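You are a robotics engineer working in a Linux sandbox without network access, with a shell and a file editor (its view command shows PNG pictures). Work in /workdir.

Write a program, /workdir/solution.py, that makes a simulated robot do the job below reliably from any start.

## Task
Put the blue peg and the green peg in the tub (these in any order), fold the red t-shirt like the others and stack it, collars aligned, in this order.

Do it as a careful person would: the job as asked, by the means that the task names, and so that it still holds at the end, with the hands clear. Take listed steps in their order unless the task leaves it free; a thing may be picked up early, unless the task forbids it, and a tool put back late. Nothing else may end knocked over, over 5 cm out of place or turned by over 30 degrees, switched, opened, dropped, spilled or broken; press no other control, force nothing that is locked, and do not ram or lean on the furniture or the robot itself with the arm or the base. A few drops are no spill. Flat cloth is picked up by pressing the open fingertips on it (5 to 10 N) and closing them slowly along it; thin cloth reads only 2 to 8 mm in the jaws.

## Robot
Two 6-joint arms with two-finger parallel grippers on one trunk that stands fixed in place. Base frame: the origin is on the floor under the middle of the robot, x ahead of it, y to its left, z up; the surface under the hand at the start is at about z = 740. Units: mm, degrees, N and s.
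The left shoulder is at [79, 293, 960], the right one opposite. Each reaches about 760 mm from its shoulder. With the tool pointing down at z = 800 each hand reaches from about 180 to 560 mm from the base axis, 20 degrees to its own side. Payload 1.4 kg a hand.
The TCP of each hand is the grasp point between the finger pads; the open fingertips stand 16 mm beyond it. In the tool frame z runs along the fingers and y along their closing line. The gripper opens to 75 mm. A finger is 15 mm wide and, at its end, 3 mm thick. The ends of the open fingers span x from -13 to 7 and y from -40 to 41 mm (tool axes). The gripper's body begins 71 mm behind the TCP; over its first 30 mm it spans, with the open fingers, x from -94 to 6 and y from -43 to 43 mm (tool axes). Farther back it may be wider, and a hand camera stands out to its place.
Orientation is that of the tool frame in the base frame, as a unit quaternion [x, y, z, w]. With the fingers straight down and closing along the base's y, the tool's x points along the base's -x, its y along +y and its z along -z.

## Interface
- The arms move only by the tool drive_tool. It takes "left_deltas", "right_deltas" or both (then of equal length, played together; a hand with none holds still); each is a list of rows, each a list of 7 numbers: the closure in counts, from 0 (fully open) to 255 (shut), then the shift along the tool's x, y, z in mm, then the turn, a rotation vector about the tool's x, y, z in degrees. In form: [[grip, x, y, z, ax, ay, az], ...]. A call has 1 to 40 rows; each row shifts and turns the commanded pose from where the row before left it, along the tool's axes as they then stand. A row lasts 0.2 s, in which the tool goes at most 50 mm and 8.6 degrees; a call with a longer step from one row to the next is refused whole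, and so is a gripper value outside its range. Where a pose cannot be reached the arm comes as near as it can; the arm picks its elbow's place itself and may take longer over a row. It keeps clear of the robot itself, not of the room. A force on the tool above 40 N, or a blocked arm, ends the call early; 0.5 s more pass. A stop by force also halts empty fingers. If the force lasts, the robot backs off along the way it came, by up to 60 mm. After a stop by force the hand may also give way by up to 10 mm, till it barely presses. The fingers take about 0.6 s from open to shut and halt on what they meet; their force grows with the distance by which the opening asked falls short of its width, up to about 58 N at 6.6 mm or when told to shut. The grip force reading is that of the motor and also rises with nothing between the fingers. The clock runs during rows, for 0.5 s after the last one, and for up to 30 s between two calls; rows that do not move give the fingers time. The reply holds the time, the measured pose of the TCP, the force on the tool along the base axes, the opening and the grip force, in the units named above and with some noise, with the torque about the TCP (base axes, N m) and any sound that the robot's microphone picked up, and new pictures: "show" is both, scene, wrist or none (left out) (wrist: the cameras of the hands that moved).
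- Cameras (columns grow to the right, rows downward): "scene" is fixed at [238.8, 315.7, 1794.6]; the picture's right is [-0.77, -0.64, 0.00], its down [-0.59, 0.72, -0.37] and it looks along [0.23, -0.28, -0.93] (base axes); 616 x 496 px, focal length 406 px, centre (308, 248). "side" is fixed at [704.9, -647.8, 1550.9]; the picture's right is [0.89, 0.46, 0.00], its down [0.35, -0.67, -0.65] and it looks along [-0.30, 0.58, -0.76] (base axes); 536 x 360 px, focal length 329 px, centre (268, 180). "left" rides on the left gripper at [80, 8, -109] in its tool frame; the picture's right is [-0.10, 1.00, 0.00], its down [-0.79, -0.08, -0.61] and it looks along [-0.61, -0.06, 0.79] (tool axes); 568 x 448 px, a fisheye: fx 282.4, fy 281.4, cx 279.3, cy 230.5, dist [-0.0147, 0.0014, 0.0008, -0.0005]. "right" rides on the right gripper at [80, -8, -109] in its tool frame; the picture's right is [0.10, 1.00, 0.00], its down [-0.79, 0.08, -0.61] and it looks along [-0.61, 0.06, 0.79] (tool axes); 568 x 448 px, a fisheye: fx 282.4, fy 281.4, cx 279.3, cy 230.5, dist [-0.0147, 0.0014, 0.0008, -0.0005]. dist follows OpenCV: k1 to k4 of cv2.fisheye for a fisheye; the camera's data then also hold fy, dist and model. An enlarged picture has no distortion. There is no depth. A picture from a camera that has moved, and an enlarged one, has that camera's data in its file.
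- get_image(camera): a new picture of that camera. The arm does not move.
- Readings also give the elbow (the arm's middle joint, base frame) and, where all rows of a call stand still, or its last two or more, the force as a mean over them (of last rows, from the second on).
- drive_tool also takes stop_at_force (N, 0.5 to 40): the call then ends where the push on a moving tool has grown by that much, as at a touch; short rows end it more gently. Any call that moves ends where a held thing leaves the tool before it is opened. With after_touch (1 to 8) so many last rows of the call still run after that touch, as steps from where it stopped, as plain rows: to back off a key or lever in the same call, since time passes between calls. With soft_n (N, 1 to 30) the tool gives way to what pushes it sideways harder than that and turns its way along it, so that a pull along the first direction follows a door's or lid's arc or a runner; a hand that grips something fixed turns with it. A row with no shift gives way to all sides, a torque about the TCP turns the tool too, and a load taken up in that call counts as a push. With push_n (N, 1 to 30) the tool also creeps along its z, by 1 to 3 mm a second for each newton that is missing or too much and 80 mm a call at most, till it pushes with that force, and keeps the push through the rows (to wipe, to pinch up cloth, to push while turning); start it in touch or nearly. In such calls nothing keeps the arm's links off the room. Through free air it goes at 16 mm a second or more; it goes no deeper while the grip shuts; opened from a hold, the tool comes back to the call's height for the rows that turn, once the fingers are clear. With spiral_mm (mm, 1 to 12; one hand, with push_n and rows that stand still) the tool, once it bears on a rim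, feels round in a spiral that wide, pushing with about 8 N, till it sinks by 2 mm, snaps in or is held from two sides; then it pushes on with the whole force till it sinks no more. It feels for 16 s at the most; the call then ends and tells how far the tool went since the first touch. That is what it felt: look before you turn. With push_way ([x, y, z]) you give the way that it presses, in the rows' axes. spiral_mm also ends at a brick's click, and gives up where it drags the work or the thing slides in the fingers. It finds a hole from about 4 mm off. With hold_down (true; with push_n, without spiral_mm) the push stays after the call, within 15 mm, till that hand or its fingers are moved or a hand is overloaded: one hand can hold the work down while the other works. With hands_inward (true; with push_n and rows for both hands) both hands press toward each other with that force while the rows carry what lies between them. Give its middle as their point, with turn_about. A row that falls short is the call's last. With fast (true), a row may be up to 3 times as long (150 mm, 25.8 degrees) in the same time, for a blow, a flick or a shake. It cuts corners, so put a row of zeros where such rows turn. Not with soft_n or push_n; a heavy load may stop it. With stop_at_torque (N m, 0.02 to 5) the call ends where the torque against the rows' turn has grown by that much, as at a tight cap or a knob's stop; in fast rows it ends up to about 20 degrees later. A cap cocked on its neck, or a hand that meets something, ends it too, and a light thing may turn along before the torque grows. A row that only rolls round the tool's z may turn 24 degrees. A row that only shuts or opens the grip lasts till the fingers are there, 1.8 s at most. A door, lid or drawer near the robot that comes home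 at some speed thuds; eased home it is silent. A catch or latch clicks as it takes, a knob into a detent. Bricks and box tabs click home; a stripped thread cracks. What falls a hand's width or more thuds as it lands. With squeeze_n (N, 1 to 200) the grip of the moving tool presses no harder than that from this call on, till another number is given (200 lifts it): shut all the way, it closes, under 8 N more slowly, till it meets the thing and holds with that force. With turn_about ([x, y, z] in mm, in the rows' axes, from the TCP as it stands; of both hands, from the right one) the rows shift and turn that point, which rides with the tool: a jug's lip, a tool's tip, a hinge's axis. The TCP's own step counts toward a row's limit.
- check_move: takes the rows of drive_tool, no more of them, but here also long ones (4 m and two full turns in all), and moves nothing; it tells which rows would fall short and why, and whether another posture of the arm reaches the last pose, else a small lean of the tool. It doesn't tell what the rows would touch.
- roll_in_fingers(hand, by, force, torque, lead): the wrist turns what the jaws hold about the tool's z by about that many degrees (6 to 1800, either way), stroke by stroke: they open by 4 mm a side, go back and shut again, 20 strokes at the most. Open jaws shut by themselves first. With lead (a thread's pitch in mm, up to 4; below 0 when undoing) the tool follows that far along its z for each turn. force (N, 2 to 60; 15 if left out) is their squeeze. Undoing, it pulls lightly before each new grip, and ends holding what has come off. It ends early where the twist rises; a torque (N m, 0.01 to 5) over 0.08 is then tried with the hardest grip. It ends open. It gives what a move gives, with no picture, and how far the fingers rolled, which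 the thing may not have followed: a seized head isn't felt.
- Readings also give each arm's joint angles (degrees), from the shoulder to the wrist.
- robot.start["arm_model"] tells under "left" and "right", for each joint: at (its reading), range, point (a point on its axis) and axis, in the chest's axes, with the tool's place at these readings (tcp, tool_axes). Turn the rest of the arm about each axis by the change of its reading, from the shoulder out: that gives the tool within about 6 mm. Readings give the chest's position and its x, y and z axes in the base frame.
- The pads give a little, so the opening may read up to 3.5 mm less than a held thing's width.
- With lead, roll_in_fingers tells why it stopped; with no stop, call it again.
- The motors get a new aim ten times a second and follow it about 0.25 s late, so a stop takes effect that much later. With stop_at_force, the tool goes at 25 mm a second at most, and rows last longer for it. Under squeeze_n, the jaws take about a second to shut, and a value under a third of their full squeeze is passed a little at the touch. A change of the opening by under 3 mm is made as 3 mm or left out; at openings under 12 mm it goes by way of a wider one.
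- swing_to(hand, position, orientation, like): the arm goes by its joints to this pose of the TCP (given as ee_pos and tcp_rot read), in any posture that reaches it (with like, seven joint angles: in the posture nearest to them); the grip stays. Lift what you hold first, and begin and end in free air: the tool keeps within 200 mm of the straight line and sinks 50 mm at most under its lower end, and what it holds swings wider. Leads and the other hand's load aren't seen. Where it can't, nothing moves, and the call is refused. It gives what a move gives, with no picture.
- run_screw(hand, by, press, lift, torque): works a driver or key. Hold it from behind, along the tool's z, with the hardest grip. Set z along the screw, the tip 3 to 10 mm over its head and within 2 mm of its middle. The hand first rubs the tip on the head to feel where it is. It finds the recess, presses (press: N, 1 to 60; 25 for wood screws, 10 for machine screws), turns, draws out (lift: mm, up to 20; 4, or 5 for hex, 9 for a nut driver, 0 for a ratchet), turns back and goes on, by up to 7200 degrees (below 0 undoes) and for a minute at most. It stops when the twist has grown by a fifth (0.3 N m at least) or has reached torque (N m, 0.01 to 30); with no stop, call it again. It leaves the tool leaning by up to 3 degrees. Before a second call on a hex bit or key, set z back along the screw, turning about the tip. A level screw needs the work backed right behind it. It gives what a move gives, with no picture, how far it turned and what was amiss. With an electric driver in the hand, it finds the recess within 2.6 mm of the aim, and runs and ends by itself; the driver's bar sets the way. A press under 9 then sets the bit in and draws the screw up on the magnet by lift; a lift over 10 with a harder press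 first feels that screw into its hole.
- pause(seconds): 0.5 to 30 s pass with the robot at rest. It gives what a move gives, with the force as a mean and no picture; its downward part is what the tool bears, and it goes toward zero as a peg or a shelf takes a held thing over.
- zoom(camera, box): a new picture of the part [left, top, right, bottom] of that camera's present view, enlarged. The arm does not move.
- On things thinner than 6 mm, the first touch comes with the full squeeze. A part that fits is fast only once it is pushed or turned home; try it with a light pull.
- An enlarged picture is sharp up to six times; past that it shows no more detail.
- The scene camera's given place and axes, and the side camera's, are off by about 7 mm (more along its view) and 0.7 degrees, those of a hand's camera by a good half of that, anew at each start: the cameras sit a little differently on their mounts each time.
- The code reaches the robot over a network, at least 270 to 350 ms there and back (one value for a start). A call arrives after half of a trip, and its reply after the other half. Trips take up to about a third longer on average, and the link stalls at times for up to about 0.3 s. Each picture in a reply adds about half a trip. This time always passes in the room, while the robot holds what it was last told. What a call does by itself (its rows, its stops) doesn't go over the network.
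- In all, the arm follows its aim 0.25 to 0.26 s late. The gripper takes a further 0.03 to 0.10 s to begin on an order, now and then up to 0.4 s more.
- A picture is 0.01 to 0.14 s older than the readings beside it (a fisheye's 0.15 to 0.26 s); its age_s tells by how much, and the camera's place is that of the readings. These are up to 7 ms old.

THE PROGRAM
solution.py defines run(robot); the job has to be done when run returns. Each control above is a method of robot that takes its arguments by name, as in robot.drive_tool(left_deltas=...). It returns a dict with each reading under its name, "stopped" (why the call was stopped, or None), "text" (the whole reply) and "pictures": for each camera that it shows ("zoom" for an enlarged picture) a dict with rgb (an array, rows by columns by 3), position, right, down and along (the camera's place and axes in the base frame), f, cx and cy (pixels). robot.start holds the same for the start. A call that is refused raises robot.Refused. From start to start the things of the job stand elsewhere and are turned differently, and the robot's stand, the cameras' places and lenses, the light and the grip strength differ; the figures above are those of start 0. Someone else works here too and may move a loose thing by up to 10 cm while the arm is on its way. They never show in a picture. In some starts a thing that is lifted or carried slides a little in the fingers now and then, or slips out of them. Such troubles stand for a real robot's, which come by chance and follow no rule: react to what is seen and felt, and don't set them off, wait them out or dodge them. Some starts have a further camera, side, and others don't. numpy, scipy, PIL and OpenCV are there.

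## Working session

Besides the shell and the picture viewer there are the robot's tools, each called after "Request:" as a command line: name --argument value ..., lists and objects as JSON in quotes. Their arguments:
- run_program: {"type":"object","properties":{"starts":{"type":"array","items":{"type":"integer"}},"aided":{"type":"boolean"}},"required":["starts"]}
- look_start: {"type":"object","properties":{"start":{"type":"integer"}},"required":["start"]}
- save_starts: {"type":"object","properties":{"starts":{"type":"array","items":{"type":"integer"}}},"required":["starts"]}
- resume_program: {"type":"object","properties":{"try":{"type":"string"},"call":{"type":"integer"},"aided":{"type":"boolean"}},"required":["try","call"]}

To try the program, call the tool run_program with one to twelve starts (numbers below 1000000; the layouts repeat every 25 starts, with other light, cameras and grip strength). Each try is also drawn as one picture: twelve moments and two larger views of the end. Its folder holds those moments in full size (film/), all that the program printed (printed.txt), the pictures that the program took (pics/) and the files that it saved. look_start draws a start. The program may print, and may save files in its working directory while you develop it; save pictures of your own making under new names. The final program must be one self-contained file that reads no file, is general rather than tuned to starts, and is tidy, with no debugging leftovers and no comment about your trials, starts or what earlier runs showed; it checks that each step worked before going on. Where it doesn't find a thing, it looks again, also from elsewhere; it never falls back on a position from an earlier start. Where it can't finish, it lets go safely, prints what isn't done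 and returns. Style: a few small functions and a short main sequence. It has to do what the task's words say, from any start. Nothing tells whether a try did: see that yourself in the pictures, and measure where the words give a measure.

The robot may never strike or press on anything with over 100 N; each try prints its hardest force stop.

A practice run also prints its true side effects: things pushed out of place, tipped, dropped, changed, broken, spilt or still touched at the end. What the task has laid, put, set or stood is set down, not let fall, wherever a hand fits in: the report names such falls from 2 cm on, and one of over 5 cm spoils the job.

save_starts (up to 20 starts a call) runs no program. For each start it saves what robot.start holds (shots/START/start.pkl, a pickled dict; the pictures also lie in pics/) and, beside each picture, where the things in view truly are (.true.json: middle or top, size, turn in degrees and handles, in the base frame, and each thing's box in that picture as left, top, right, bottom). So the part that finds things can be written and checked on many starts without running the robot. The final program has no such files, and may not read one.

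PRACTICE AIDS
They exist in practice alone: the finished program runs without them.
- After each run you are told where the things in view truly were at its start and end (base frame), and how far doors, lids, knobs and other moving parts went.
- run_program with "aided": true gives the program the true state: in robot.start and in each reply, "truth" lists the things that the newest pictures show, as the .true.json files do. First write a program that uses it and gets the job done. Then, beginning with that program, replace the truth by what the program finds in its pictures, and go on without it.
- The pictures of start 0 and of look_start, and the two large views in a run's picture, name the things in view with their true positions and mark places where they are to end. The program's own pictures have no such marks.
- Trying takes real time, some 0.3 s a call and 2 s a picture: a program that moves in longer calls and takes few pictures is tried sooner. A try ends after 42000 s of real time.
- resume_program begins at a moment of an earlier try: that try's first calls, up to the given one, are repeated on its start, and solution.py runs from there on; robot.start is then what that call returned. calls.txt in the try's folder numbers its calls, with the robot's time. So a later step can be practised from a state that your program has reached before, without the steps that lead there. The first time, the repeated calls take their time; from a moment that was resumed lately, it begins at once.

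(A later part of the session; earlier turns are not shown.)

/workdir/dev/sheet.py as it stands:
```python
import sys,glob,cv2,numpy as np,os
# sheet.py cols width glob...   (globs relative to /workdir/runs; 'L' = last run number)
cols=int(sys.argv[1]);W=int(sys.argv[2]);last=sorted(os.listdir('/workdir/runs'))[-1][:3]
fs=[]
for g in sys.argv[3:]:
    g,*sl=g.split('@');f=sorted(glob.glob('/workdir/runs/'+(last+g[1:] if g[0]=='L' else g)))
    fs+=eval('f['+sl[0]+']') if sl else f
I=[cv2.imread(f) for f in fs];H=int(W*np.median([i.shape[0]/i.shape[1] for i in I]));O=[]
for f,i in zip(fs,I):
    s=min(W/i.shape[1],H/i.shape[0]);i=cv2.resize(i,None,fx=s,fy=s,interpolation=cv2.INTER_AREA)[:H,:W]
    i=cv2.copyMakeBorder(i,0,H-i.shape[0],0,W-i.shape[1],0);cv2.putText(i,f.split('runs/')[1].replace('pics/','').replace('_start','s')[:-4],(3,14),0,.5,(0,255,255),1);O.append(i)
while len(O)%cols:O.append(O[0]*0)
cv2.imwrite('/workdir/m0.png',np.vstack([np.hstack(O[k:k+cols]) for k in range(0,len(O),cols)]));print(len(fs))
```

Request:
run_program --starts '[0,26,52,78,4,30,56,82,8,34,61,12]'

```text
start 0: the program ran to its end; ended at 393 s after 177 calls; force stops 0; side effects: red tee is still touched; picture: runs/017_start0/film.png
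truly, at the start (base frame, mm): blue peg middle [430.0, 394.0, 747.0], turned -41.0 degrees; peg tub top [601.0, -387.0, 744.0], turned -83.0 degrees; green peg middle [560.0, 404.0, 747.0], turned -52.0 degrees; red t-shirt middle [444.0, 15.0, 742.0], its own corners (two of the hem, then the upper outer ends) [[677.0, 179.0, 742.0], [674.0, -154.0, 742.0], [326.0, -236.0, 743.0], [332.0, 269.0, 743.0]], the middle of its top edge [241.0, 17.0, 742.0], 100% lying open; folded yellow t-shirt middle [339.0, -402.0, 771.0], turned -86.0 degrees; folded blue t-shirt middle [352.0, -407.0, 750.0], turned -89.0 degrees; tub middle [601.0, -387.0, 765.0], turned -83.0 degrees
truly, at the end (base frame, mm): blue peg middle [393.0, 18.0, 756.0], turned -91.0 degrees; peg tub top [601.0, -387.0, 744.0], turned -83.0 degrees; green peg middle [560.0, 404.0, 747.0], turned -52.0 degrees; red t-shirt middle [346.0, 16.0, 872.0], its own corners (two of the hem, then the upper outer ends) [[436.0, 4.0, 758.0], [453.0, 1.0, 757.0], [353.0, 8.0, 965.0], [307.0, 13.0, 960.0]], the middle of its top edge [283.0, 23.0, 1021.0], 25% lying open; folded yellow t-shirt middle [339.0, -402.0, 771.0], turned -86.0 degrees; folded blue t-shirt middle [352.0, -407.0, 750.0], turned -89.0 degrees
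trouble: the peg is not in the jaws
trouble: the right hand cannot reach [ 478. -135.  827.]
trouble: the right hand cannot reach [ 479. -135.  827.]
trouble: the right hand cannot reach [ 478. -134.  827.]
trouble: the right hand cannot reach [ 480. -133.  827.]
trouble: the right hand cannot reach [ 481. -133.  827.]

start 26: the program ran to its end; ended at 313 s after 144 calls; force stops 0; side effects: none; picture: runs/017_start26/film.png
truly, at the start (base frame, mm): blue peg middle [649.0, 306.0, 747.0], turned 142.0 degrees; peg tub top [574.0, -357.0, 744.0], turned -56.0 degrees; green peg middle [241.0, 252.0, 747.0], turned -48.0 degrees; red t-shirt middle [401.0, -35.0, 742.0], its own corners (two of the hem, then the upper outer ends) [[621.0, 146.0, 742.0], [643.0, -186.0, 742.0], [303.0, -295.0, 743.0], [269.0, 209.0, 743.0]], the middle of its top edge [199.0, -49.0, 742.0], 100% lying open; folded yellow t-shirt middle [276.0, -421.0, 771.0], turned -91.0 degrees; folded blue t-shirt middle [287.0, -430.0, 750.0], turned -93.0 degrees; tub middle [574.0, -357.0, 765.0], turned -56.0 degrees; black key stem middle [320.0, 745.0, 764.0], turned -90.0 degrees; brass contact rail middle [385.0, 727.0, 755.0], turned -90.0 degrees; black key stem middle [320.0, 780.0, 764.0], turned -90.0 degrees; black key stem middle [320.0, 815.0, 764.0], turned -90.0 degrees; black key stem middle [320.0, 850.0, 764.0], turned -90.0 degrees
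truly, at the end (base frame, mm): blue peg middle [572.0, -360.0, 751.0], turned -66.0 degrees; peg tub top [577.0, -370.0, 744.0], turned -56.0 degrees; green peg middle [601.0, -374.0, 771.0], turned 112.0 degrees; red t-shirt middle [543.0, -288.0, 767.0], its own corners (two of the hem, then the upper outer ends) [[642.0, -246.0, 756.0], [646.0, -286.0, 742.0], [320.0, -225.0, 742.0], [701.0, -326.0, 741.0]], the middle of its top edge [517.0, -197.0, 742.0], 37% lying open; white test lead middle [262.0, -714.0, 743.0]; folded yellow t-shirt middle [276.0, -421.0, 771.0], turned -91.0 degrees; folded blue t-shirt middle [287.0, -430.0, 750.0], turned -93.0 degrees; red test lead middle [262.0, -816.0, 743.0]; white test plug middle [380.0, -690.0, 746.0], turned -90.0 degrees; brass contact rail middle [385.0, 727.0, 755.0], turned -90.0 degrees; white test plug middle [380.0, -738.0, 746.0], turned -90.0 degrees; red test plug middle [380.0, -792.0, 746.0], turned -90.0 degrees; red test plug middle [380.0, -840.0, 746.0], turned -90.0 degrees
trouble: the right hand cannot reach [452. -89. 825.]
trouble: the right hand cannot reach [450. -80. 825.]
trouble: the right hand cannot reach [458. -94. 826.]

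start 52: the program ran to its end; ended at 377 s after 164 calls; force stops 0; side effects: none; picture: runs/017_start52/film.png
truly, at the start (base frame, mm): blue peg middle [598.0, 302.0, 747.0], turned 85.0 degrees; peg tub top [533.0, -441.0, 744.0], turned -75.0 degrees; green peg middle [237.0, 354.0, 747.0], turned -130.0 degrees; red t-shirt middle [393.0, -10.0, 742.0], its own corners (two of the hem, then the upper outer ends) [[602.0, 184.0, 742.0], [643.0, -146.0, 742.0], [310.0, -274.0, 743.0], [248.0, 226.0, 743.0]], the middle of its top edge [192.0, -35.0, 742.0], 100% lying open; black key stem middle [320.0, 795.0, 764.0], turned -90.0 degrees; brass contact rail middle [385.0, 777.0, 755.0], turned -90.0 degrees; black key stem middle [320.0, 830.0, 764.0], turned -90.0 degrees; folded yellow t-shirt middle [298.0, -392.0, 771.0], turned -87.0 degrees; black key stem middle [320.0, 865.0, 764.0], turned -90.0 degrees; folded blue t-shirt middle [310.0, -398.0, 750.0], turned -89.0 degrees; black key stem middle [320.0, 900.0, 764.0], turned -90.0 degrees
truly, at the end (base frame, mm): blue peg middle [530.0, -431.0, 751.0], turned -83.0 degrees; peg tub top [533.0, -441.0, 744.0], turned -75.0 degrees; green peg middle [535.0, -430.0, 766.0], turned 80.0 degrees; red t-shirt middle [312.0, -376.0, 796.0], its own corners (two of the hem, then the upper outer ends) [[374.0, -361.0, 791.0], [366.0, -409.0, 790.0], [354.0, -346.0, 795.0], [364.0, -382.0, 789.0]], the middle of its top edge [415.0, -369.0, 770.0], 27% lying open; white test lead middle [262.0, -664.0, 743.0]; red test lead middle [262.0, -766.0, 743.0]; folded yellow t-shirt middle [298.0, -393.0, 771.0], turned -87.0 degrees; folded blue t-shirt middle [310.0, -398.0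, 750.0], turned -89.0 degrees; black key stem middle [320.0, 795.0, 764.0], turned -90.0 degrees; white test plug middle [380.0, -640.0, 746.0], turned -90.0 degrees; white test plug middle [380.0, -688.0, 746.0], turned -90.0 degrees; black key stem middle [320.0, 830.0, 764.0], turned -90.0 degrees; red test plug middle [380.0, -742.0, 746.0], turned -90.0 degrees; brass contact rail middle [385.0, 777.0, 755.0], turned -90.0 degrees; black key stem middle [320.0, 865.0, 764.0], turned -90.0 degrees; red test plug middle [380.0, -790.0, 746.0], turned -90.0 degrees

start 78: the program ran to its end; ended at 443 s after 199 calls; force stops 0; side effects: none; picture: runs/017_start78/film.png
truly, at the start (base frame, mm): blue peg middle [470.0, 269.0, 747.0], turned -137.0 degrees; peg tub top [647.0, -342.0, 744.0], turned -73.0 degrees; green peg middle [444.0, 348.0, 747.0], turned 159.0 degrees; red t-shirt middle [440.0, -22.0, 742.0], its own corners (two of the hem, then the upper outer ends) [[661.0, 158.0, 742.0], [681.0, -174.0, 742.0], [341.0, -281.0, 743.0], [309.0, 222.0, 743.0]], the middle of its top edge [238.0, -35.0, 742.0], 100% lying open; folded yellow t-shirt middle [355.0, -392.0, 771.0], turned -70.0 degrees; folded blue t-shirt middle [368.0, -393.0, 750.0], turned -73.0 degrees
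truly, at the end (base frame, mm): blue peg middle [671.0, -333.0, 751.0], turned 109.0 degrees; peg tub top [647.0, -342.0, 744.0], turned -73.0 degrees; green peg middle [652.0, -353.0, 751.0], turned 100.0 degrees; red t-shirt middle [359.0, -385.0, 798.0], its own corners (two of the hem, then the upper outer ends) [[425.0, -334.0, 786.0], [424.0, -446.0, 797.0], [427.0, -455.0, 783.0], [349.0, -289.0, 781.0]], the middle of its top edge [451.0, -349.0, 783.0], 26% lying open; white test lead middle [312.0, -664.0, 743.0]; red test lead middle [312.0, -766.0, 743.0]; folded yellow t-shirt middle [355.0, -392.0, 771.0], turned -70.0 degrees; folded blue t-shirt middle [368.0, -393.0, 750.0], turned -73.0 degrees; white test plug middle [430.0, -640.0, 746.0], turned -90.0 degrees; white test plug middle [430.0, -688.0, 746.0], turned -90.0 degrees; red test plug middle [430.0, -742.0, 746.0], turned -90.0 degrees; red test plug middle [430.0, -790.0, 746.0], turned -90.0 degrees
trouble: the green peg is not where it was seen
trouble: the green peg is not where it was seen
trouble: the green peg is not where it was seen
trouble: the green peg is not where it was seen
trouble: the green peg is not where it was seen

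start 4: the program ran to its end; ended at 397 s after 174 calls; force stops 0; side effects: none; picture: runs/017_start4/film.png
truly, at the start (base frame, mm): blue peg middle [359.0, 389.0, 747.0], turned 166.0 degrees; peg tub top [543.0, -225.0, 744.0], turned -98.0 degrees; green peg middle [628.0, 434.0, 747.0], turned 84.0 degrees; red t-shirt middle [408.0, 96.0, 742.0], its own corners (two of the hem, then the upper outer ends) [[624.0, 283.0, 742.0], [653.0, -49.0, 742.0], [316.0, -165.0, 743.0], [271.0, 338.0, 743.0]], the middle of its top edge [206.0, 78.0, 742.0], 100% lying open; black key stem middle [320.0, 895.0, 764.0], turned -90.0 degrees; brass contact rail middle [385.0, 877.0, 755.0], turned -90.0 degrees; black key stem middle [320.0, 930.0, 764.0], turned -90.0 degrees; folded yellow t-shirt middle [289.0, -352.0, 771.0], turned -80.0 degrees; tub middle [543.0, -225.0, 765.0], turned -98.0 degrees; black key stem middle [320.0, 965.0, 764.0], turned -90.0 degrees; folded blue t-shirt middle [302.0, -351.0, 750.0], turned -83.0 degrees; black key stem middle [320.0, 1000.0, 764.0], turned -90.0 degrees
truly, at the end (base frame, mm): blue peg middle [542.0, -235.0, 751.0], turned 94.0 degrees; peg tub top [543.0, -225.0, 744.0], turned -98.0 degrees; green peg middle [546.0, -234.0, 766.0], turned 77.0 degrees; red t-shirt middle [290.0, -343.0, 800.0], its own corners (two of the hem, then the upper outer ends) [[356.0, -317.0, 796.0], [343.0, -392.0, 798.0], [341.0, -437.0, 787.0], [299.0, -260.0, 796.0]], the middle of its top edge [379.0, -319.0, 784.0], 23% lying open; white test lead middle [262.0, -564.0, 743.0]; red test lead middle [262.0, -666.0, 743.0]; white test plug middle [380.0, -588.0, 746.0], turned -90.0 degrees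; white test plug middle [380.0, -540.0, 746.0], turned -90.0 degrees; red test plug middle [380.0, -642.0, 746.0], turned -90.0 degrees; folded yellow t-shirt middle [289.0, -352.0, 771.0], turned -80.0 degrees; red test plug middle [380.0, -690.0, 746.0], turned -90.0 degrees; folded blue t-shirt middle [302.0, -351.0, 750.0], turned -83.0 degrees; brown test plug middle [381.0, -744.0, 746.0], turned -90.0 degrees

start 30: the program ran to its end; ended at 384 s after 164 calls; force stops 0; side effects: none; picture: runs/017_start30/film.png
truly, at the start (base frame, mm): blue peg middle [537.0, 463.0, 747.0], turned 66.0 degrees; peg tub top [570.0, -248.0, 744.0], turned -79.0 degrees; green peg middle [317.0, 401.0, 747.0], turned 105.0 degrees; red t-shirt middle [399.0, 103.0, 742.0], its own corners (two of the hem, then the upper outer ends) [[618.0, 285.0, 742.0], [641.0, -47.0, 742.0], [302.0, -157.0, 743.0], [267.0, 346.0, 743.0]], the middle of its top edge [197.0, 88.0, 742.0], 100% lying open; folded yellow t-shirt middle [272.0, -333.0, 771.0], turned -92.0 degrees; folded blue t-shirt middle [282.0, -344.0, 750.0], turned -95.0 degrees; tub middle [570.0, -248.0, 765.0], turned -79.0 degrees
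truly, at the end (base frame, mm): blue peg middle [571.0, -262.0, 751.0], turned 82.0 degrees; peg tub top [570.0, -248.0, 744.0], turned -79.0 degrees; green peg middle [571.0, -256.0, 766.0], turned 92.0 degrees; red t-shirt middle [282.0, -304.0, 798.0], its own corners (two of the hem, then the upper outer ends) [[350.0, -299.0, 783.0], [352.0, -241.0, 755.0], [289.0, -397.0, 786.0], [314.0, -253.0, 816.0]], the middle of its top edge [371.0, -320.0, 783.0], 26% lying open; white test lead middle [262.0, -564.0, 743.0]; red test lead middle [262.0, -666.0, 743.0]; white test plug middle [380.0, -588.0, 746.0], turned -90.0 degrees; white test plug middle [380.0, -540.0, 746.0], turned -90.0 degrees; red test plug middle [380.0, -642.0, 746.0], turned -90.0 degrees; folded yellow t-shirt middle [272.0, -333.0, 771.0], turned -92.0 degrees; red test plug middle [380.0, -690.0, 746.0], turned -90.0 degrees; folded blue t-shirt middle [282.0, -344.0, 750.0], turned -95.0 degrees; brown test plug middle [381.0, -744.0, 746.0], turned -90.0 degrees

start 56: the program ran to its end; ended at 368 s after 160 calls; force stops 0; side effects: red tee is still touched; picture: runs/017_start56/film.png
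truly, at the start (base frame, mm): blue peg middle [425.0, 323.0, 747.0], turned -173.0 degrees; peg tub top [632.0, -323.0, 744.0], turned -61.0 degrees; green peg middle [512.0, 251.0, 747.0], turned 17.0 degrees; red t-shirt middle [476.0, 21.0, 742.0], its own corners (two of the hem, then the upper outer ends) [[703.0, 193.0, 742.0], [711.0, -140.0, 742.0], [367.0, -234.0, 743.0], [355.0, 270.0, 743.0]], the middle of its top edge [273.0, 16.0, 742.0], 100% lying open; folded yellow t-shirt middle [347.0, -464.0, 771.0], turned -110.0 degrees; folded blue t-shirt middle [353.0, -472.0, 750.0], turned -113.0 degrees; tub middle [632.0, -323.0, 765.0], turned -61.0 degrees
truly, at the end (base frame, mm): blue peg middle [648.0, -309.0, 751.0], turned 103.0 degrees; peg tub top [632.0, -323.0, 744.0], turned -61.0 degrees; green peg middle [626.0, -315.0, 751.0], turned -65.0 degrees; red t-shirt middle [355.0, -461.0, 799.0], its own corners (two of the hem, then the upper outer ends) [[413.0, -453.0, 791.0], [412.0, -486.0, 795.0], [394.0, -491.0, 792.0], [409.0, -382.0, 783.0]], the middle of its top edge [451.0, -488.0, 783.0], 24% lying open; folded yellow t-shirt middle [347.0, -464.0, 771.0], turned -110.0 degrees; folded blue t-shirt middle [353.0, -472.0, 750.0], turned -113.0 degrees; white test lead middle [312.0, -664.0, 743.0]; white test plug middle [430.0, -640.0, 746.0], turned -90.0 degrees; white test plug middle [430.0, -688.0, 746.0], turned -90.0 degrees; red test plug middle [430.0, -742.0, 746.0], turned -90.0 degrees; red test lead middle [312.0, -766.0, 743.0]; tub middle [632.0, -323.0, 765.0], turned -61.0 degrees; red test plug middle [430.0, -790.0, 746.0], turned -90.0 degrees; brown test plug middle [431.0, -844.0, 746.0], turned -90.0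 degrees

start 82: the program ran to its end; ended at 366 s after 159 calls; force stops 0; side effects: none; picture: runs/017_start82/film.png
truly, at the start (base frame, mm): blue peg middle [377.0, 379.0, 747.0], turned -91.0 degrees; peg tub top [577.0, -380.0, 744.0], turned -115.0 degrees; green peg middle [468.0, 396.0, 747.0], turned 31.0 degrees; red t-shirt middle [400.0, 54.0, 742.0], its own corners (two of the hem, then the upper outer ends) [[624.0, 231.0, 742.0], [639.0, -102.0, 742.0], [297.0, -204.0, 743.0], [274.0, 301.0, 743.0]], the middle of its top edge [197.0, 45.0, 742.0], 100% lying open; folded yellow t-shirt middle [319.0, -392.0, 771.0], turned -90.0 degrees; folded blue t-shirt middle [330.0, -400.0, 750.0], turned -92.0 degrees; tub middle [577.0, -380.0, 765.0], turned -115.0 degrees
truly, at the end (base frame, mm): blue peg middle [593.0, -391.0, 751.0], turned -101.0 degrees; peg tub top [577.0, -380.0, 744.0], turned -115.0 degrees; green peg middle [575.0, -384.0, 753.0], turned -94.0 degrees; red t-shirt middle [327.0, -385.0, 798.0], its own corners (two of the hem, then the upper outer ends) [[384.0, -375.0, 791.0], [391.0, -408.0, 795.0], [364.0, -371.0, 801.0], [385.0, -347.0, 791.0]], the middle of its top edge [428.0, -391.0, 783.0], 26% lying open; white test lead middle [262.0, -614.0, 743.0]; red test lead middle [262.0, -716.0, 743.0]; folded yellow t-shirt middle [319.0, -392.0, 771.0], turned -90.0 degrees; white test plug middle [380.0, -590.0, 746.0], turned -90.0 degrees; white test plug middle [380.0, -638.0, 746.0], turned -90.0 degrees; folded blue t-shirt middle [330.0, -400.0, 750.0], turned -92.0 degrees; red test plug middle [380.0, -692.0, 746.0], turned -90.0 degrees; black key stem middle [320.0,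 845.0, 764.0], turned -90.0 degrees; red test plug middle [380.0, -740.0, 746.0], turned -90.0 degrees; black key stem middle [320.0, 880.0, 764.0], turned -90.0 degrees; brown test plug middle [381.0, -794.0, 746.0], turned -90.0 degrees; brass contact rail middle [385.0, 827.0, 755.0], turned -90.0 degrees

start 8: the program ran to its end; ended at 351 s after 150 calls; force stops 0; side effects: none; picture: runs/017_start8/film.png
truly, at the start (base frame, mm): blue peg middle [493.0, 428.0, 747.0], turned 6.0 degrees; peg tub top [552.0, -446.0, 744.0], turned -110.0 degrees; green peg middle [461.0, 305.0, 747.0], turned -68.0 degrees; red t-shirt middle [426.0, -4.0, 742.0], its own corners (two of the hem, then the upper outer ends) [[647.0, 176.0, 742.0], [667.0, -156.0, 742.0], [327.0, -263.0, 743.0], [296.0, 240.0, 743.0]], the middle of its top edge [223.0, -17.0, 742.0], 100% lying open; black key stem middle [320.0, 795.0, 764.0], turned -90.0 degrees; brass contact rail middle [385.0, 777.0, 755.0], turned -90.0 degrees; black key stem middle [320.0, 830.0, 764.0], turned -90.0 degrees; black key stem middle [320.0, 865.0, 764.0], turned -90.0 degrees; black key stem middle [320.0, 900.0, 764.0], turned -90.0 degrees; folded yellow t-shirt middle [291.0, -449.0, 771.0], turned -78.0 degrees; folded blue t-shirt middle [305.0, -448.0, 750.0], turned -80.0 degrees
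truly, at the end (base frame, mm): blue peg middle [548.0, -455.0, 751.0], turned -111.0 degrees; peg tub top [552.0, -446.0, 744.0], turned -110.0 degrees; green peg middle [550.0, -451.0, 766.0], turned -107.0 degrees; red t-shirt middle [302.0, -431.0, 797.0], its own corners (two of the hem, then the upper outer ends) [[347.0, -428.0, 795.0], [372.0, -433.0, 795.0], [325.0, -390.0, 804.0], [348.0, -407.0, 791.0]], the middle of its top edge [402.0, -408.0, 776.0], 26% lying open; white test lead middle [262.0, -664.0, 743.0]; folded yellow t-shirt middle [291.0, -449.0, 771.0], turned -78.0 degrees; folded blue t-shirt middle [305.0, -448.0, 750.0], turned -80.0 degrees; red test lead middle [262.0, -766.0, 743.0]; white test plug middle [380.0, -640.0, 746.0], turned -90.0 degrees; white test plug middle [380.0, -688.0, 746.0], turned -90.0 degrees; red test plug middle [380.0, -742.0, 746.0], turned -90.0 degrees; red test plug middle [380.0, -790.0, 746.0], turned -90.0 degrees

start 34: the program ran to its end; ended at 454 s after 208 calls; force stops 0; side effects: none; picture: runs/017_start34/film.png
truly, at the start (base frame, mm): blue peg middle [570.0, 273.0, 747.0], turned -163.0 degrees; peg tub top [615.0, -415.0, 744.0], turned -60.0 degrees; green peg middle [419.0, 371.0, 747.0], turned 84.0 degrees; red t-shirt middle [446.0, 11.0, 742.0], its own corners (two of the hem, then the upper outer ends) [[680.0, 174.0, 742.0], [675.0, -159.0, 742.0], [327.0, -239.0, 743.0], [335.0, 265.0, 743.0]], the middle of its top edge [243.0, 14.0, 742.0], 100% lying open; black key stem middle [370.0, 795.0, 764.0], turned -90.0 degrees; brass contact rail middle [435.0, 777.0, 755.0], turned -90.0 degrees; black key stem middle [370.0, 830.0, 764.0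], turned -90.0 degrees; black key stem middle [370.0, 865.0, 764.0], turned -90.0 degrees; black key stem middle [370.0, 900.0, 764.0], turned -90.0 degrees; folded yellow t-shirt middle [311.0, -453.0, 771.0], turned -92.0 degrees; folded blue t-shirt middle [322.0, -463.0, 750.0], turned -94.0 degrees
truly, at the end (base frame, mm): blue peg middle [632.0, -399.0, 751.0], turned 100.0 degrees; peg tub top [615.0, -415.0, 744.0], turned -60.0 degrees; green peg middle [607.0, -408.0, 753.0], turned -83.0 degrees; red t-shirt middle [324.0, -442.0, 797.0], its own corners (two of the hem, then the upper outer ends) [[383.0, -434.0, 791.0], [376.0, -474.0, 790.0], [366.0, -466.0, 788.0], [362.0, -460.0, 799.0]], the middle of its top edge [424.0, -434.0, 783.0], 27% lying open; white test lead middle [312.0, -664.0, 743.0]; folded yellow t-shirt middle [311.0, -453.0, 771.0], turned -92.0 degrees; folded blue t-shirt middle [322.0, -463.0, 750.0], turned -94.0 degrees; red test lead middle [312.0, -766.0, 743.0]; white test plug middle [430.0, -640.0, 746.0], turned -90.0 degrees; white test plug middle [430.0, -688.0, 746.0], turned -90.0 degrees; red test plug middle [430.0, -742.0, 746.0], turned -90.0 degrees
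trouble: the green peg is not where it was seen
trouble: the green peg is not where it was seen
trouble: the green peg is not where it was seen

start 61: the program ran to its end; ended at 381 s after 164 calls; force stops 0; side effects: none; picture: runs/017_start61/film.png
truly, at the start (base frame, mm): blue peg middle [496.0, 265.0, 747.0], turned 33.0 degrees; peg tub top [700.0, -394.0, 744.0], turned -102.0 degrees; green peg middle [516.0, 401.0, 747.0], turned 175.0 degrees; red t-shirt middle [473.0, 36.0, 742.0], its own corners (two of the hem, then the upper outer ends) [[696.0, 214.0, 742.0], [713.0, -119.0, 742.0], [371.0, -222.0, 743.0], [345.0, 282.0, 743.0]], the middle of its top edge [270.0, 25.0, 742.0], 100% lying open; folded yellow t-shirt middle [327.0, -391.0, 771.0], turned -79.0 degrees; folded blue t-shirt middle [340.0, -390.0, 750.0], turned -82.0 degrees; black key stem middle [370.0, 795.0, 764.0], turned -90.0 degrees; brass contact rail middle [435.0, 777.0, 755.0], turned -90.0 degrees; black key stem middle [370.0, 830.0, 764.0], turned -90.0 degrees
truly, at the end (base frame, mm): blue peg middle [714.0, -406.0, 753.0], turned 93.0 degrees; peg tub top [692.0, -393.0, 744.0], turned -102.0 degrees; green peg middle [694.0, -402.0, 751.0], turned 80.0 degrees; red t-shirt middle [331.0, -386.0, 798.0], its own corners (two of the hem, then the upper outer ends) [[425.0, -361.0, 792.0], [390.0, -474.0, 791.0], [367.0, -371.0, 786.0], [335.0, -289.0, 776.0]], the middle of its top edge [420.0, -393.0, 792.0], 26% lying open; white test lead middle [312.0, -664.0, 743.0]; red test lead middle [312.0, -766.0, 743.0]; folded yellow t-shirt middle [327.0, -391.0, 771.0], turned -79.0 degrees; folded blue t-shirt middle [340.0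, -390.0, 750.0], turned -82.0 degrees; white test plug middle [430.0, -640.0, 746.0], turned -90.0 degrees; white test plug middle [430.0, -688.0, 746.0], turned -90.0 degrees; brass contact rail middle [435.0, 777.0, 755.0], turned -90.0 degrees; red test plug middle [430.0, -742.0, 746.0], turned -90.0 degrees; red test plug middle [430.0, -790.0, 746.0], turned -90.0 degrees
trouble: the right hand cannot reach [ 715. -399.  820.]

start 12: the program ran to its end; ended at 401 s after 168 calls; force stops 0; side effects: none; picture: runs/017_start12/film.png
truly, at the start (base frame, mm): blue peg middle [476.0, 258.0, 747.0], turned -121.0 degrees; peg tub top [635.0, -388.0, 744.0], turned -109.0 degrees; green peg middle [372.0, 262.0, 747.0], turned 29.0 degrees; red t-shirt middle [386.0, -73.0, 742.0], its own corners (two of the hem, then the upper outer ends) [[616.0, 95.0, 742.0], [619.0, -237.0, 742.0], [273.0, -326.0, 743.0], [269.0, 178.0, 743.0]], the middle of its top edge [183.0, -75.0, 742.0], 100% lying open; brass contact rail middle [385.0, 727.0, 755.0], turned -90.0 degrees; black key stem middle [320.0, 745.0, 764.0], turned -90.0 degrees; black key stem middle [320.0, 780.0, 764.0], turned -90.0 degrees; black key stem middle [320.0, 815.0, 764.0], turned -90.0 degrees; black key stem middle [320.0, 850.0, 764.0], turned -90.0 degrees; folded yellow t-shirt middle [290.0, -488.0, 771.0], turned -67.0 degrees; folded blue t-shirt middle [302.0, -491.0, 750.0], turned -70.0 degrees
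truly, at the end (base frame, mm): blue peg middle [644.0, -382.0, 751.0], turned 86.0 degrees; peg tub top [635.0, -388.0, 744.0], turned -109.0 degrees; green peg middle [648.0, -375.0, 766.0], turned -91.0 degrees; red t-shirt middle [305.0, -465.0, 799.0], its own corners (two of the hem, then the upper outer ends) [[345.0, -415.0, 790.0], [334.0, -456.0, 800.0], [366.0, -494.0, 799.0], [324.0, -409.0, 799.0]], the middle of its top edge [396.0, -457.0, 783.0], 23% lying open; folded yellow t-shirt middle [290.0, -488.0, 771.0], turned -67.0 degrees; white test lead middle [262.0, -714.0, 743.0]; folded blue t-shirt middle [302.0, -491.0, 750.0], turned -70.0 degrees; black key stem middle [320.0, 745.0, 764.0], turned -90.0 degrees; red test lead middle [262.0, -816.0, 743.0]; brass contact rail middle [385.0, 727.0, 755.0], turned -90.0 degrees; white test plug middle [380.0, -690.0, 746.0], turned -90.0 degrees; white test plug middle [380.0, -738.0, 746.0], turned -90.0 degrees; red test plug middle [380.0, -792.0, 746.0], turned -90.0 degrees; red test plug middle [380.0, -840.0, 746.0], turned -90.0 degrees
```

```bash
cd /workdir; for d in $(ls -d runs/017_* | sort -V); do echo "== $d"; grep -E 'PACKET|RESULT|PLAN|MISSED|FAILED|Trouble:|Error|SHIRT|\{' $d/log.txt | cut -c8-150; done; python3 dev/sheet.py 6 315 'L_start*/packet.png' 'L_start*/final.png'
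```

```text
== runs/017_start0
 {}
 SHIRT [223.6  13.5] -0.4 430 163 [103.1 255.9] [194.4 202.1]
 SHIRT [216.8  13. ] -0.2 437 163 [105.8 256.2] [196.7 201.4]
 FAILED ~~~~~~~~~~^^^^^^^
ror: zero-size array to reduction operation maximum which has no identity
== runs/017_start4
 {}
 SHIRT [187.8  72.6] 5.4 431 162 [107.7 257.7] [205.  194.3]
 SHIRT [188.   73.2] 5.2 439 161 [114.  257.3] [205.5 194.1]
 SHIRT [190.7  76.9] 4.2 443 161 [111.2 256.2] [205.  196.9]
 PACKET [381.5  78.1] 3.5 [213.3 222. ] fill 0.82
 PLAN 5 4 0 -20
 RESULT [40.6 -9.9] [-10.2  20. ] -2.2
 FAILED Traceback (most recent call last):
th>.Trouble: the red t-shirt does not lie square on the pile
== runs/017_start8
 {}
 SHIRT [212.5 -16.9] 3.6 442 165 [106.9 256. ] [198.7 199.9]
 PACKET [387.3   4.3] -2.9 [203.6 200.7] fill 0.89
 PLAN 5 4 0 -20
 RESULT [38.9 10.7] [12.6 33.9] 0.6
 FAILED Traceback (most recent call last):
th>.Trouble: the red t-shirt does not lie square on the pile
== runs/017_start12
 {}
 SHIRT [160.4 -75. ] 0.2 438 159 [115.6 252.8] [211.6 186. ]
 SHIRT [187.3 -77. ] 0.6 444 162 [113.8 255. ] [202.4 197.5]
 SHIRT [197.  -79.3] 0.8 444 162 [113.8 255.9] [202.6 198. ]
 PACKET [379.7 -73.9] -1.0 [228.7 207. ] fill 0.86
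 PLAN 15 14 24 -30
 RESULT [ 65.  -11.2] [17.7 33.9] -9.6
 FAILED Traceback (most recent call last):
th>.Trouble: the red t-shirt does not lie square on the pile
== runs/017_start26
 {'over': 34, 'd': 10}
 SHIRT [ 476.5 -362.2] 74.4 183 150 [ 83.2 198.9] [122.5 165. ]
 FAILED Traceback (most recent call last):
se Trouble(f"the {self.name} hand cannot reach {tips[0].round()}")
th>.Trouble: the left hand cannot reach [ 387. -254.  800.]
== runs/017_start30
 {'over': 34, 'd': 10}
 SHIRT [184.9  84.4] 4.2 445 164 [110.5 256.6] [199.4 200.6]
 SHIRT [194.4  81.3] 5.0 446 163 [111.5 256.5] [200.8 200.6]
 PACKET [388.9 101.8] -2.3 [226.7 220.6] fill 0.81
 PLAN 10 4 0 0
 RESULT [39.1 -3.3] [-0.4 53.4] 2.8
 FAILED Traceback (most recent call last):
th>.Trouble: the red t-shirt does not lie square on the pile
== runs/017_start34
 {'over': 34, 'd': 10}
 SHIRT [236.1   8.5] -0.4 437 160 [113.  248.5] [201.4 187.7]
 SHIRT [221.7   9.8] -1.4 440 162 [105.  249.2] [191.6 196.3]
 SHIRT [215.7  10.2] -1.6 440 163 [104.1 248.9] [190.2 197.4]
 PACKET [408.   11.2] -2.3 [230.4 226.7] fill 0.85
 PLAN 10 4 0 0
 RESULT [ 52.6 -11.2] [11.4 35.1] -2.0
 FAILED Traceback (most recent call last):
th>.Trouble: the red t-shirt does not lie square on the pile
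== runs/017_start52
 {'sag': 19, 'ahead': 0}
 SHIRT [182.3 -40. ] 7.0 443 161 [110.8 254. ] [200.9 197.1]
 SHIRT [194.3 -42.4] 8.0 445 161 [114.7 255.5] [201.5 198.6]
 PACKET [380.6 -12.4] 7.9 [191.5 211. ] fill 0.88
 PLAN 5 4 0 0
 RESULT [25.3 -2. ] [ 3.4 25.1] -1.5
 FAILED Traceback (most recent call last):
th>.Trouble: the red t-shirt does not lie square on the pile
== runs/017_start56
 {'sag': 19, 'ahead': 0}
 SHIRT [260.8  13.4] 1.8 441 160 [115.5 244.3] [198.5 186.4]
 SHIRT [218.1  14.8] 1.4 448 162 [106.4 246. ] [194.3 193.3]
 SHIRT [217.1  14.1] 1.6 447 162 [106.  246.1] [193.8 192.7]
 PACKET [414.3  19.6] 1.9 [230.7 212.5] fill 0.84
 PLAN 5 4 8 40
 FAILED ^^
es = {arm: arm.commands(goals[arm]) for arm in routes}
se Trouble(f"the {self.name} hand cannot reach {goal['tip'].round()}")
th>.Trouble: the left hand cannot reach [ 381. -399.  798.]
== runs/017_start61
 {'sag': 19, 'ahead': 0}
 SHIRT [253.9  24.1] 3.4 440 162 [110.6 252.2] [196.2 198.3]
 SHIRT [215.7  25.3] 2.8 444 163 [111.  253.1] [197.2 199.4]
 PACKET [404.1  49. ] -3.2 [220.  237.9] fill 0.76
 PLAN 5 4 0 0
 RESULT [ 34.7 -16.7] [16.3 33. ] -4.6
 FAILED Traceback (most recent call last):
th>.Trouble: the red t-shirt does not lie square on the pile
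== runs/017_start78
 {'over': 18, 'd': 0, 'ahead': 40}
 SHIRT [223.9 -36.7] 4.0 442 164 [107.9 255.7] [195.3 202.7]
 SHIRT [216.4 -36.5] 4.0 444 164 [110.3 255.3] [196.8 200.3]
 PACKET [390.8 -19.7] 0.6 [226.5 226.4] fill 0.79
 PLAN 0 4 0 0
 RESULT [33.6 -4. ] [-1.8 29.6] -1.7
 FAILED Traceback (most recent call last):
th>.Trouble: the red t-shirt does not lie square on the pile
== runs/017_start82
 {'over': 18, 'd': 0, 'ahead': 40}
 SHIRT [183.7  41.4] 2.8 444 162 [115.5 254.1] [200.6 195.3]
 SHIRT [193.1  38.5] 3.4 447 160 [115.5 255.5] [200.9 199.7]
 PACKET [374.3  55.4] 6.8 [229.9 207.2] fill 0.87
 PLAN 0 4 0 0
 RESULT [33.6 -9.7] [ 2.3 24.9] -2.1
 FAILED Traceback (most recent call last):
th>.Trouble: the red t-shirt does not lie square on the pile
19
```

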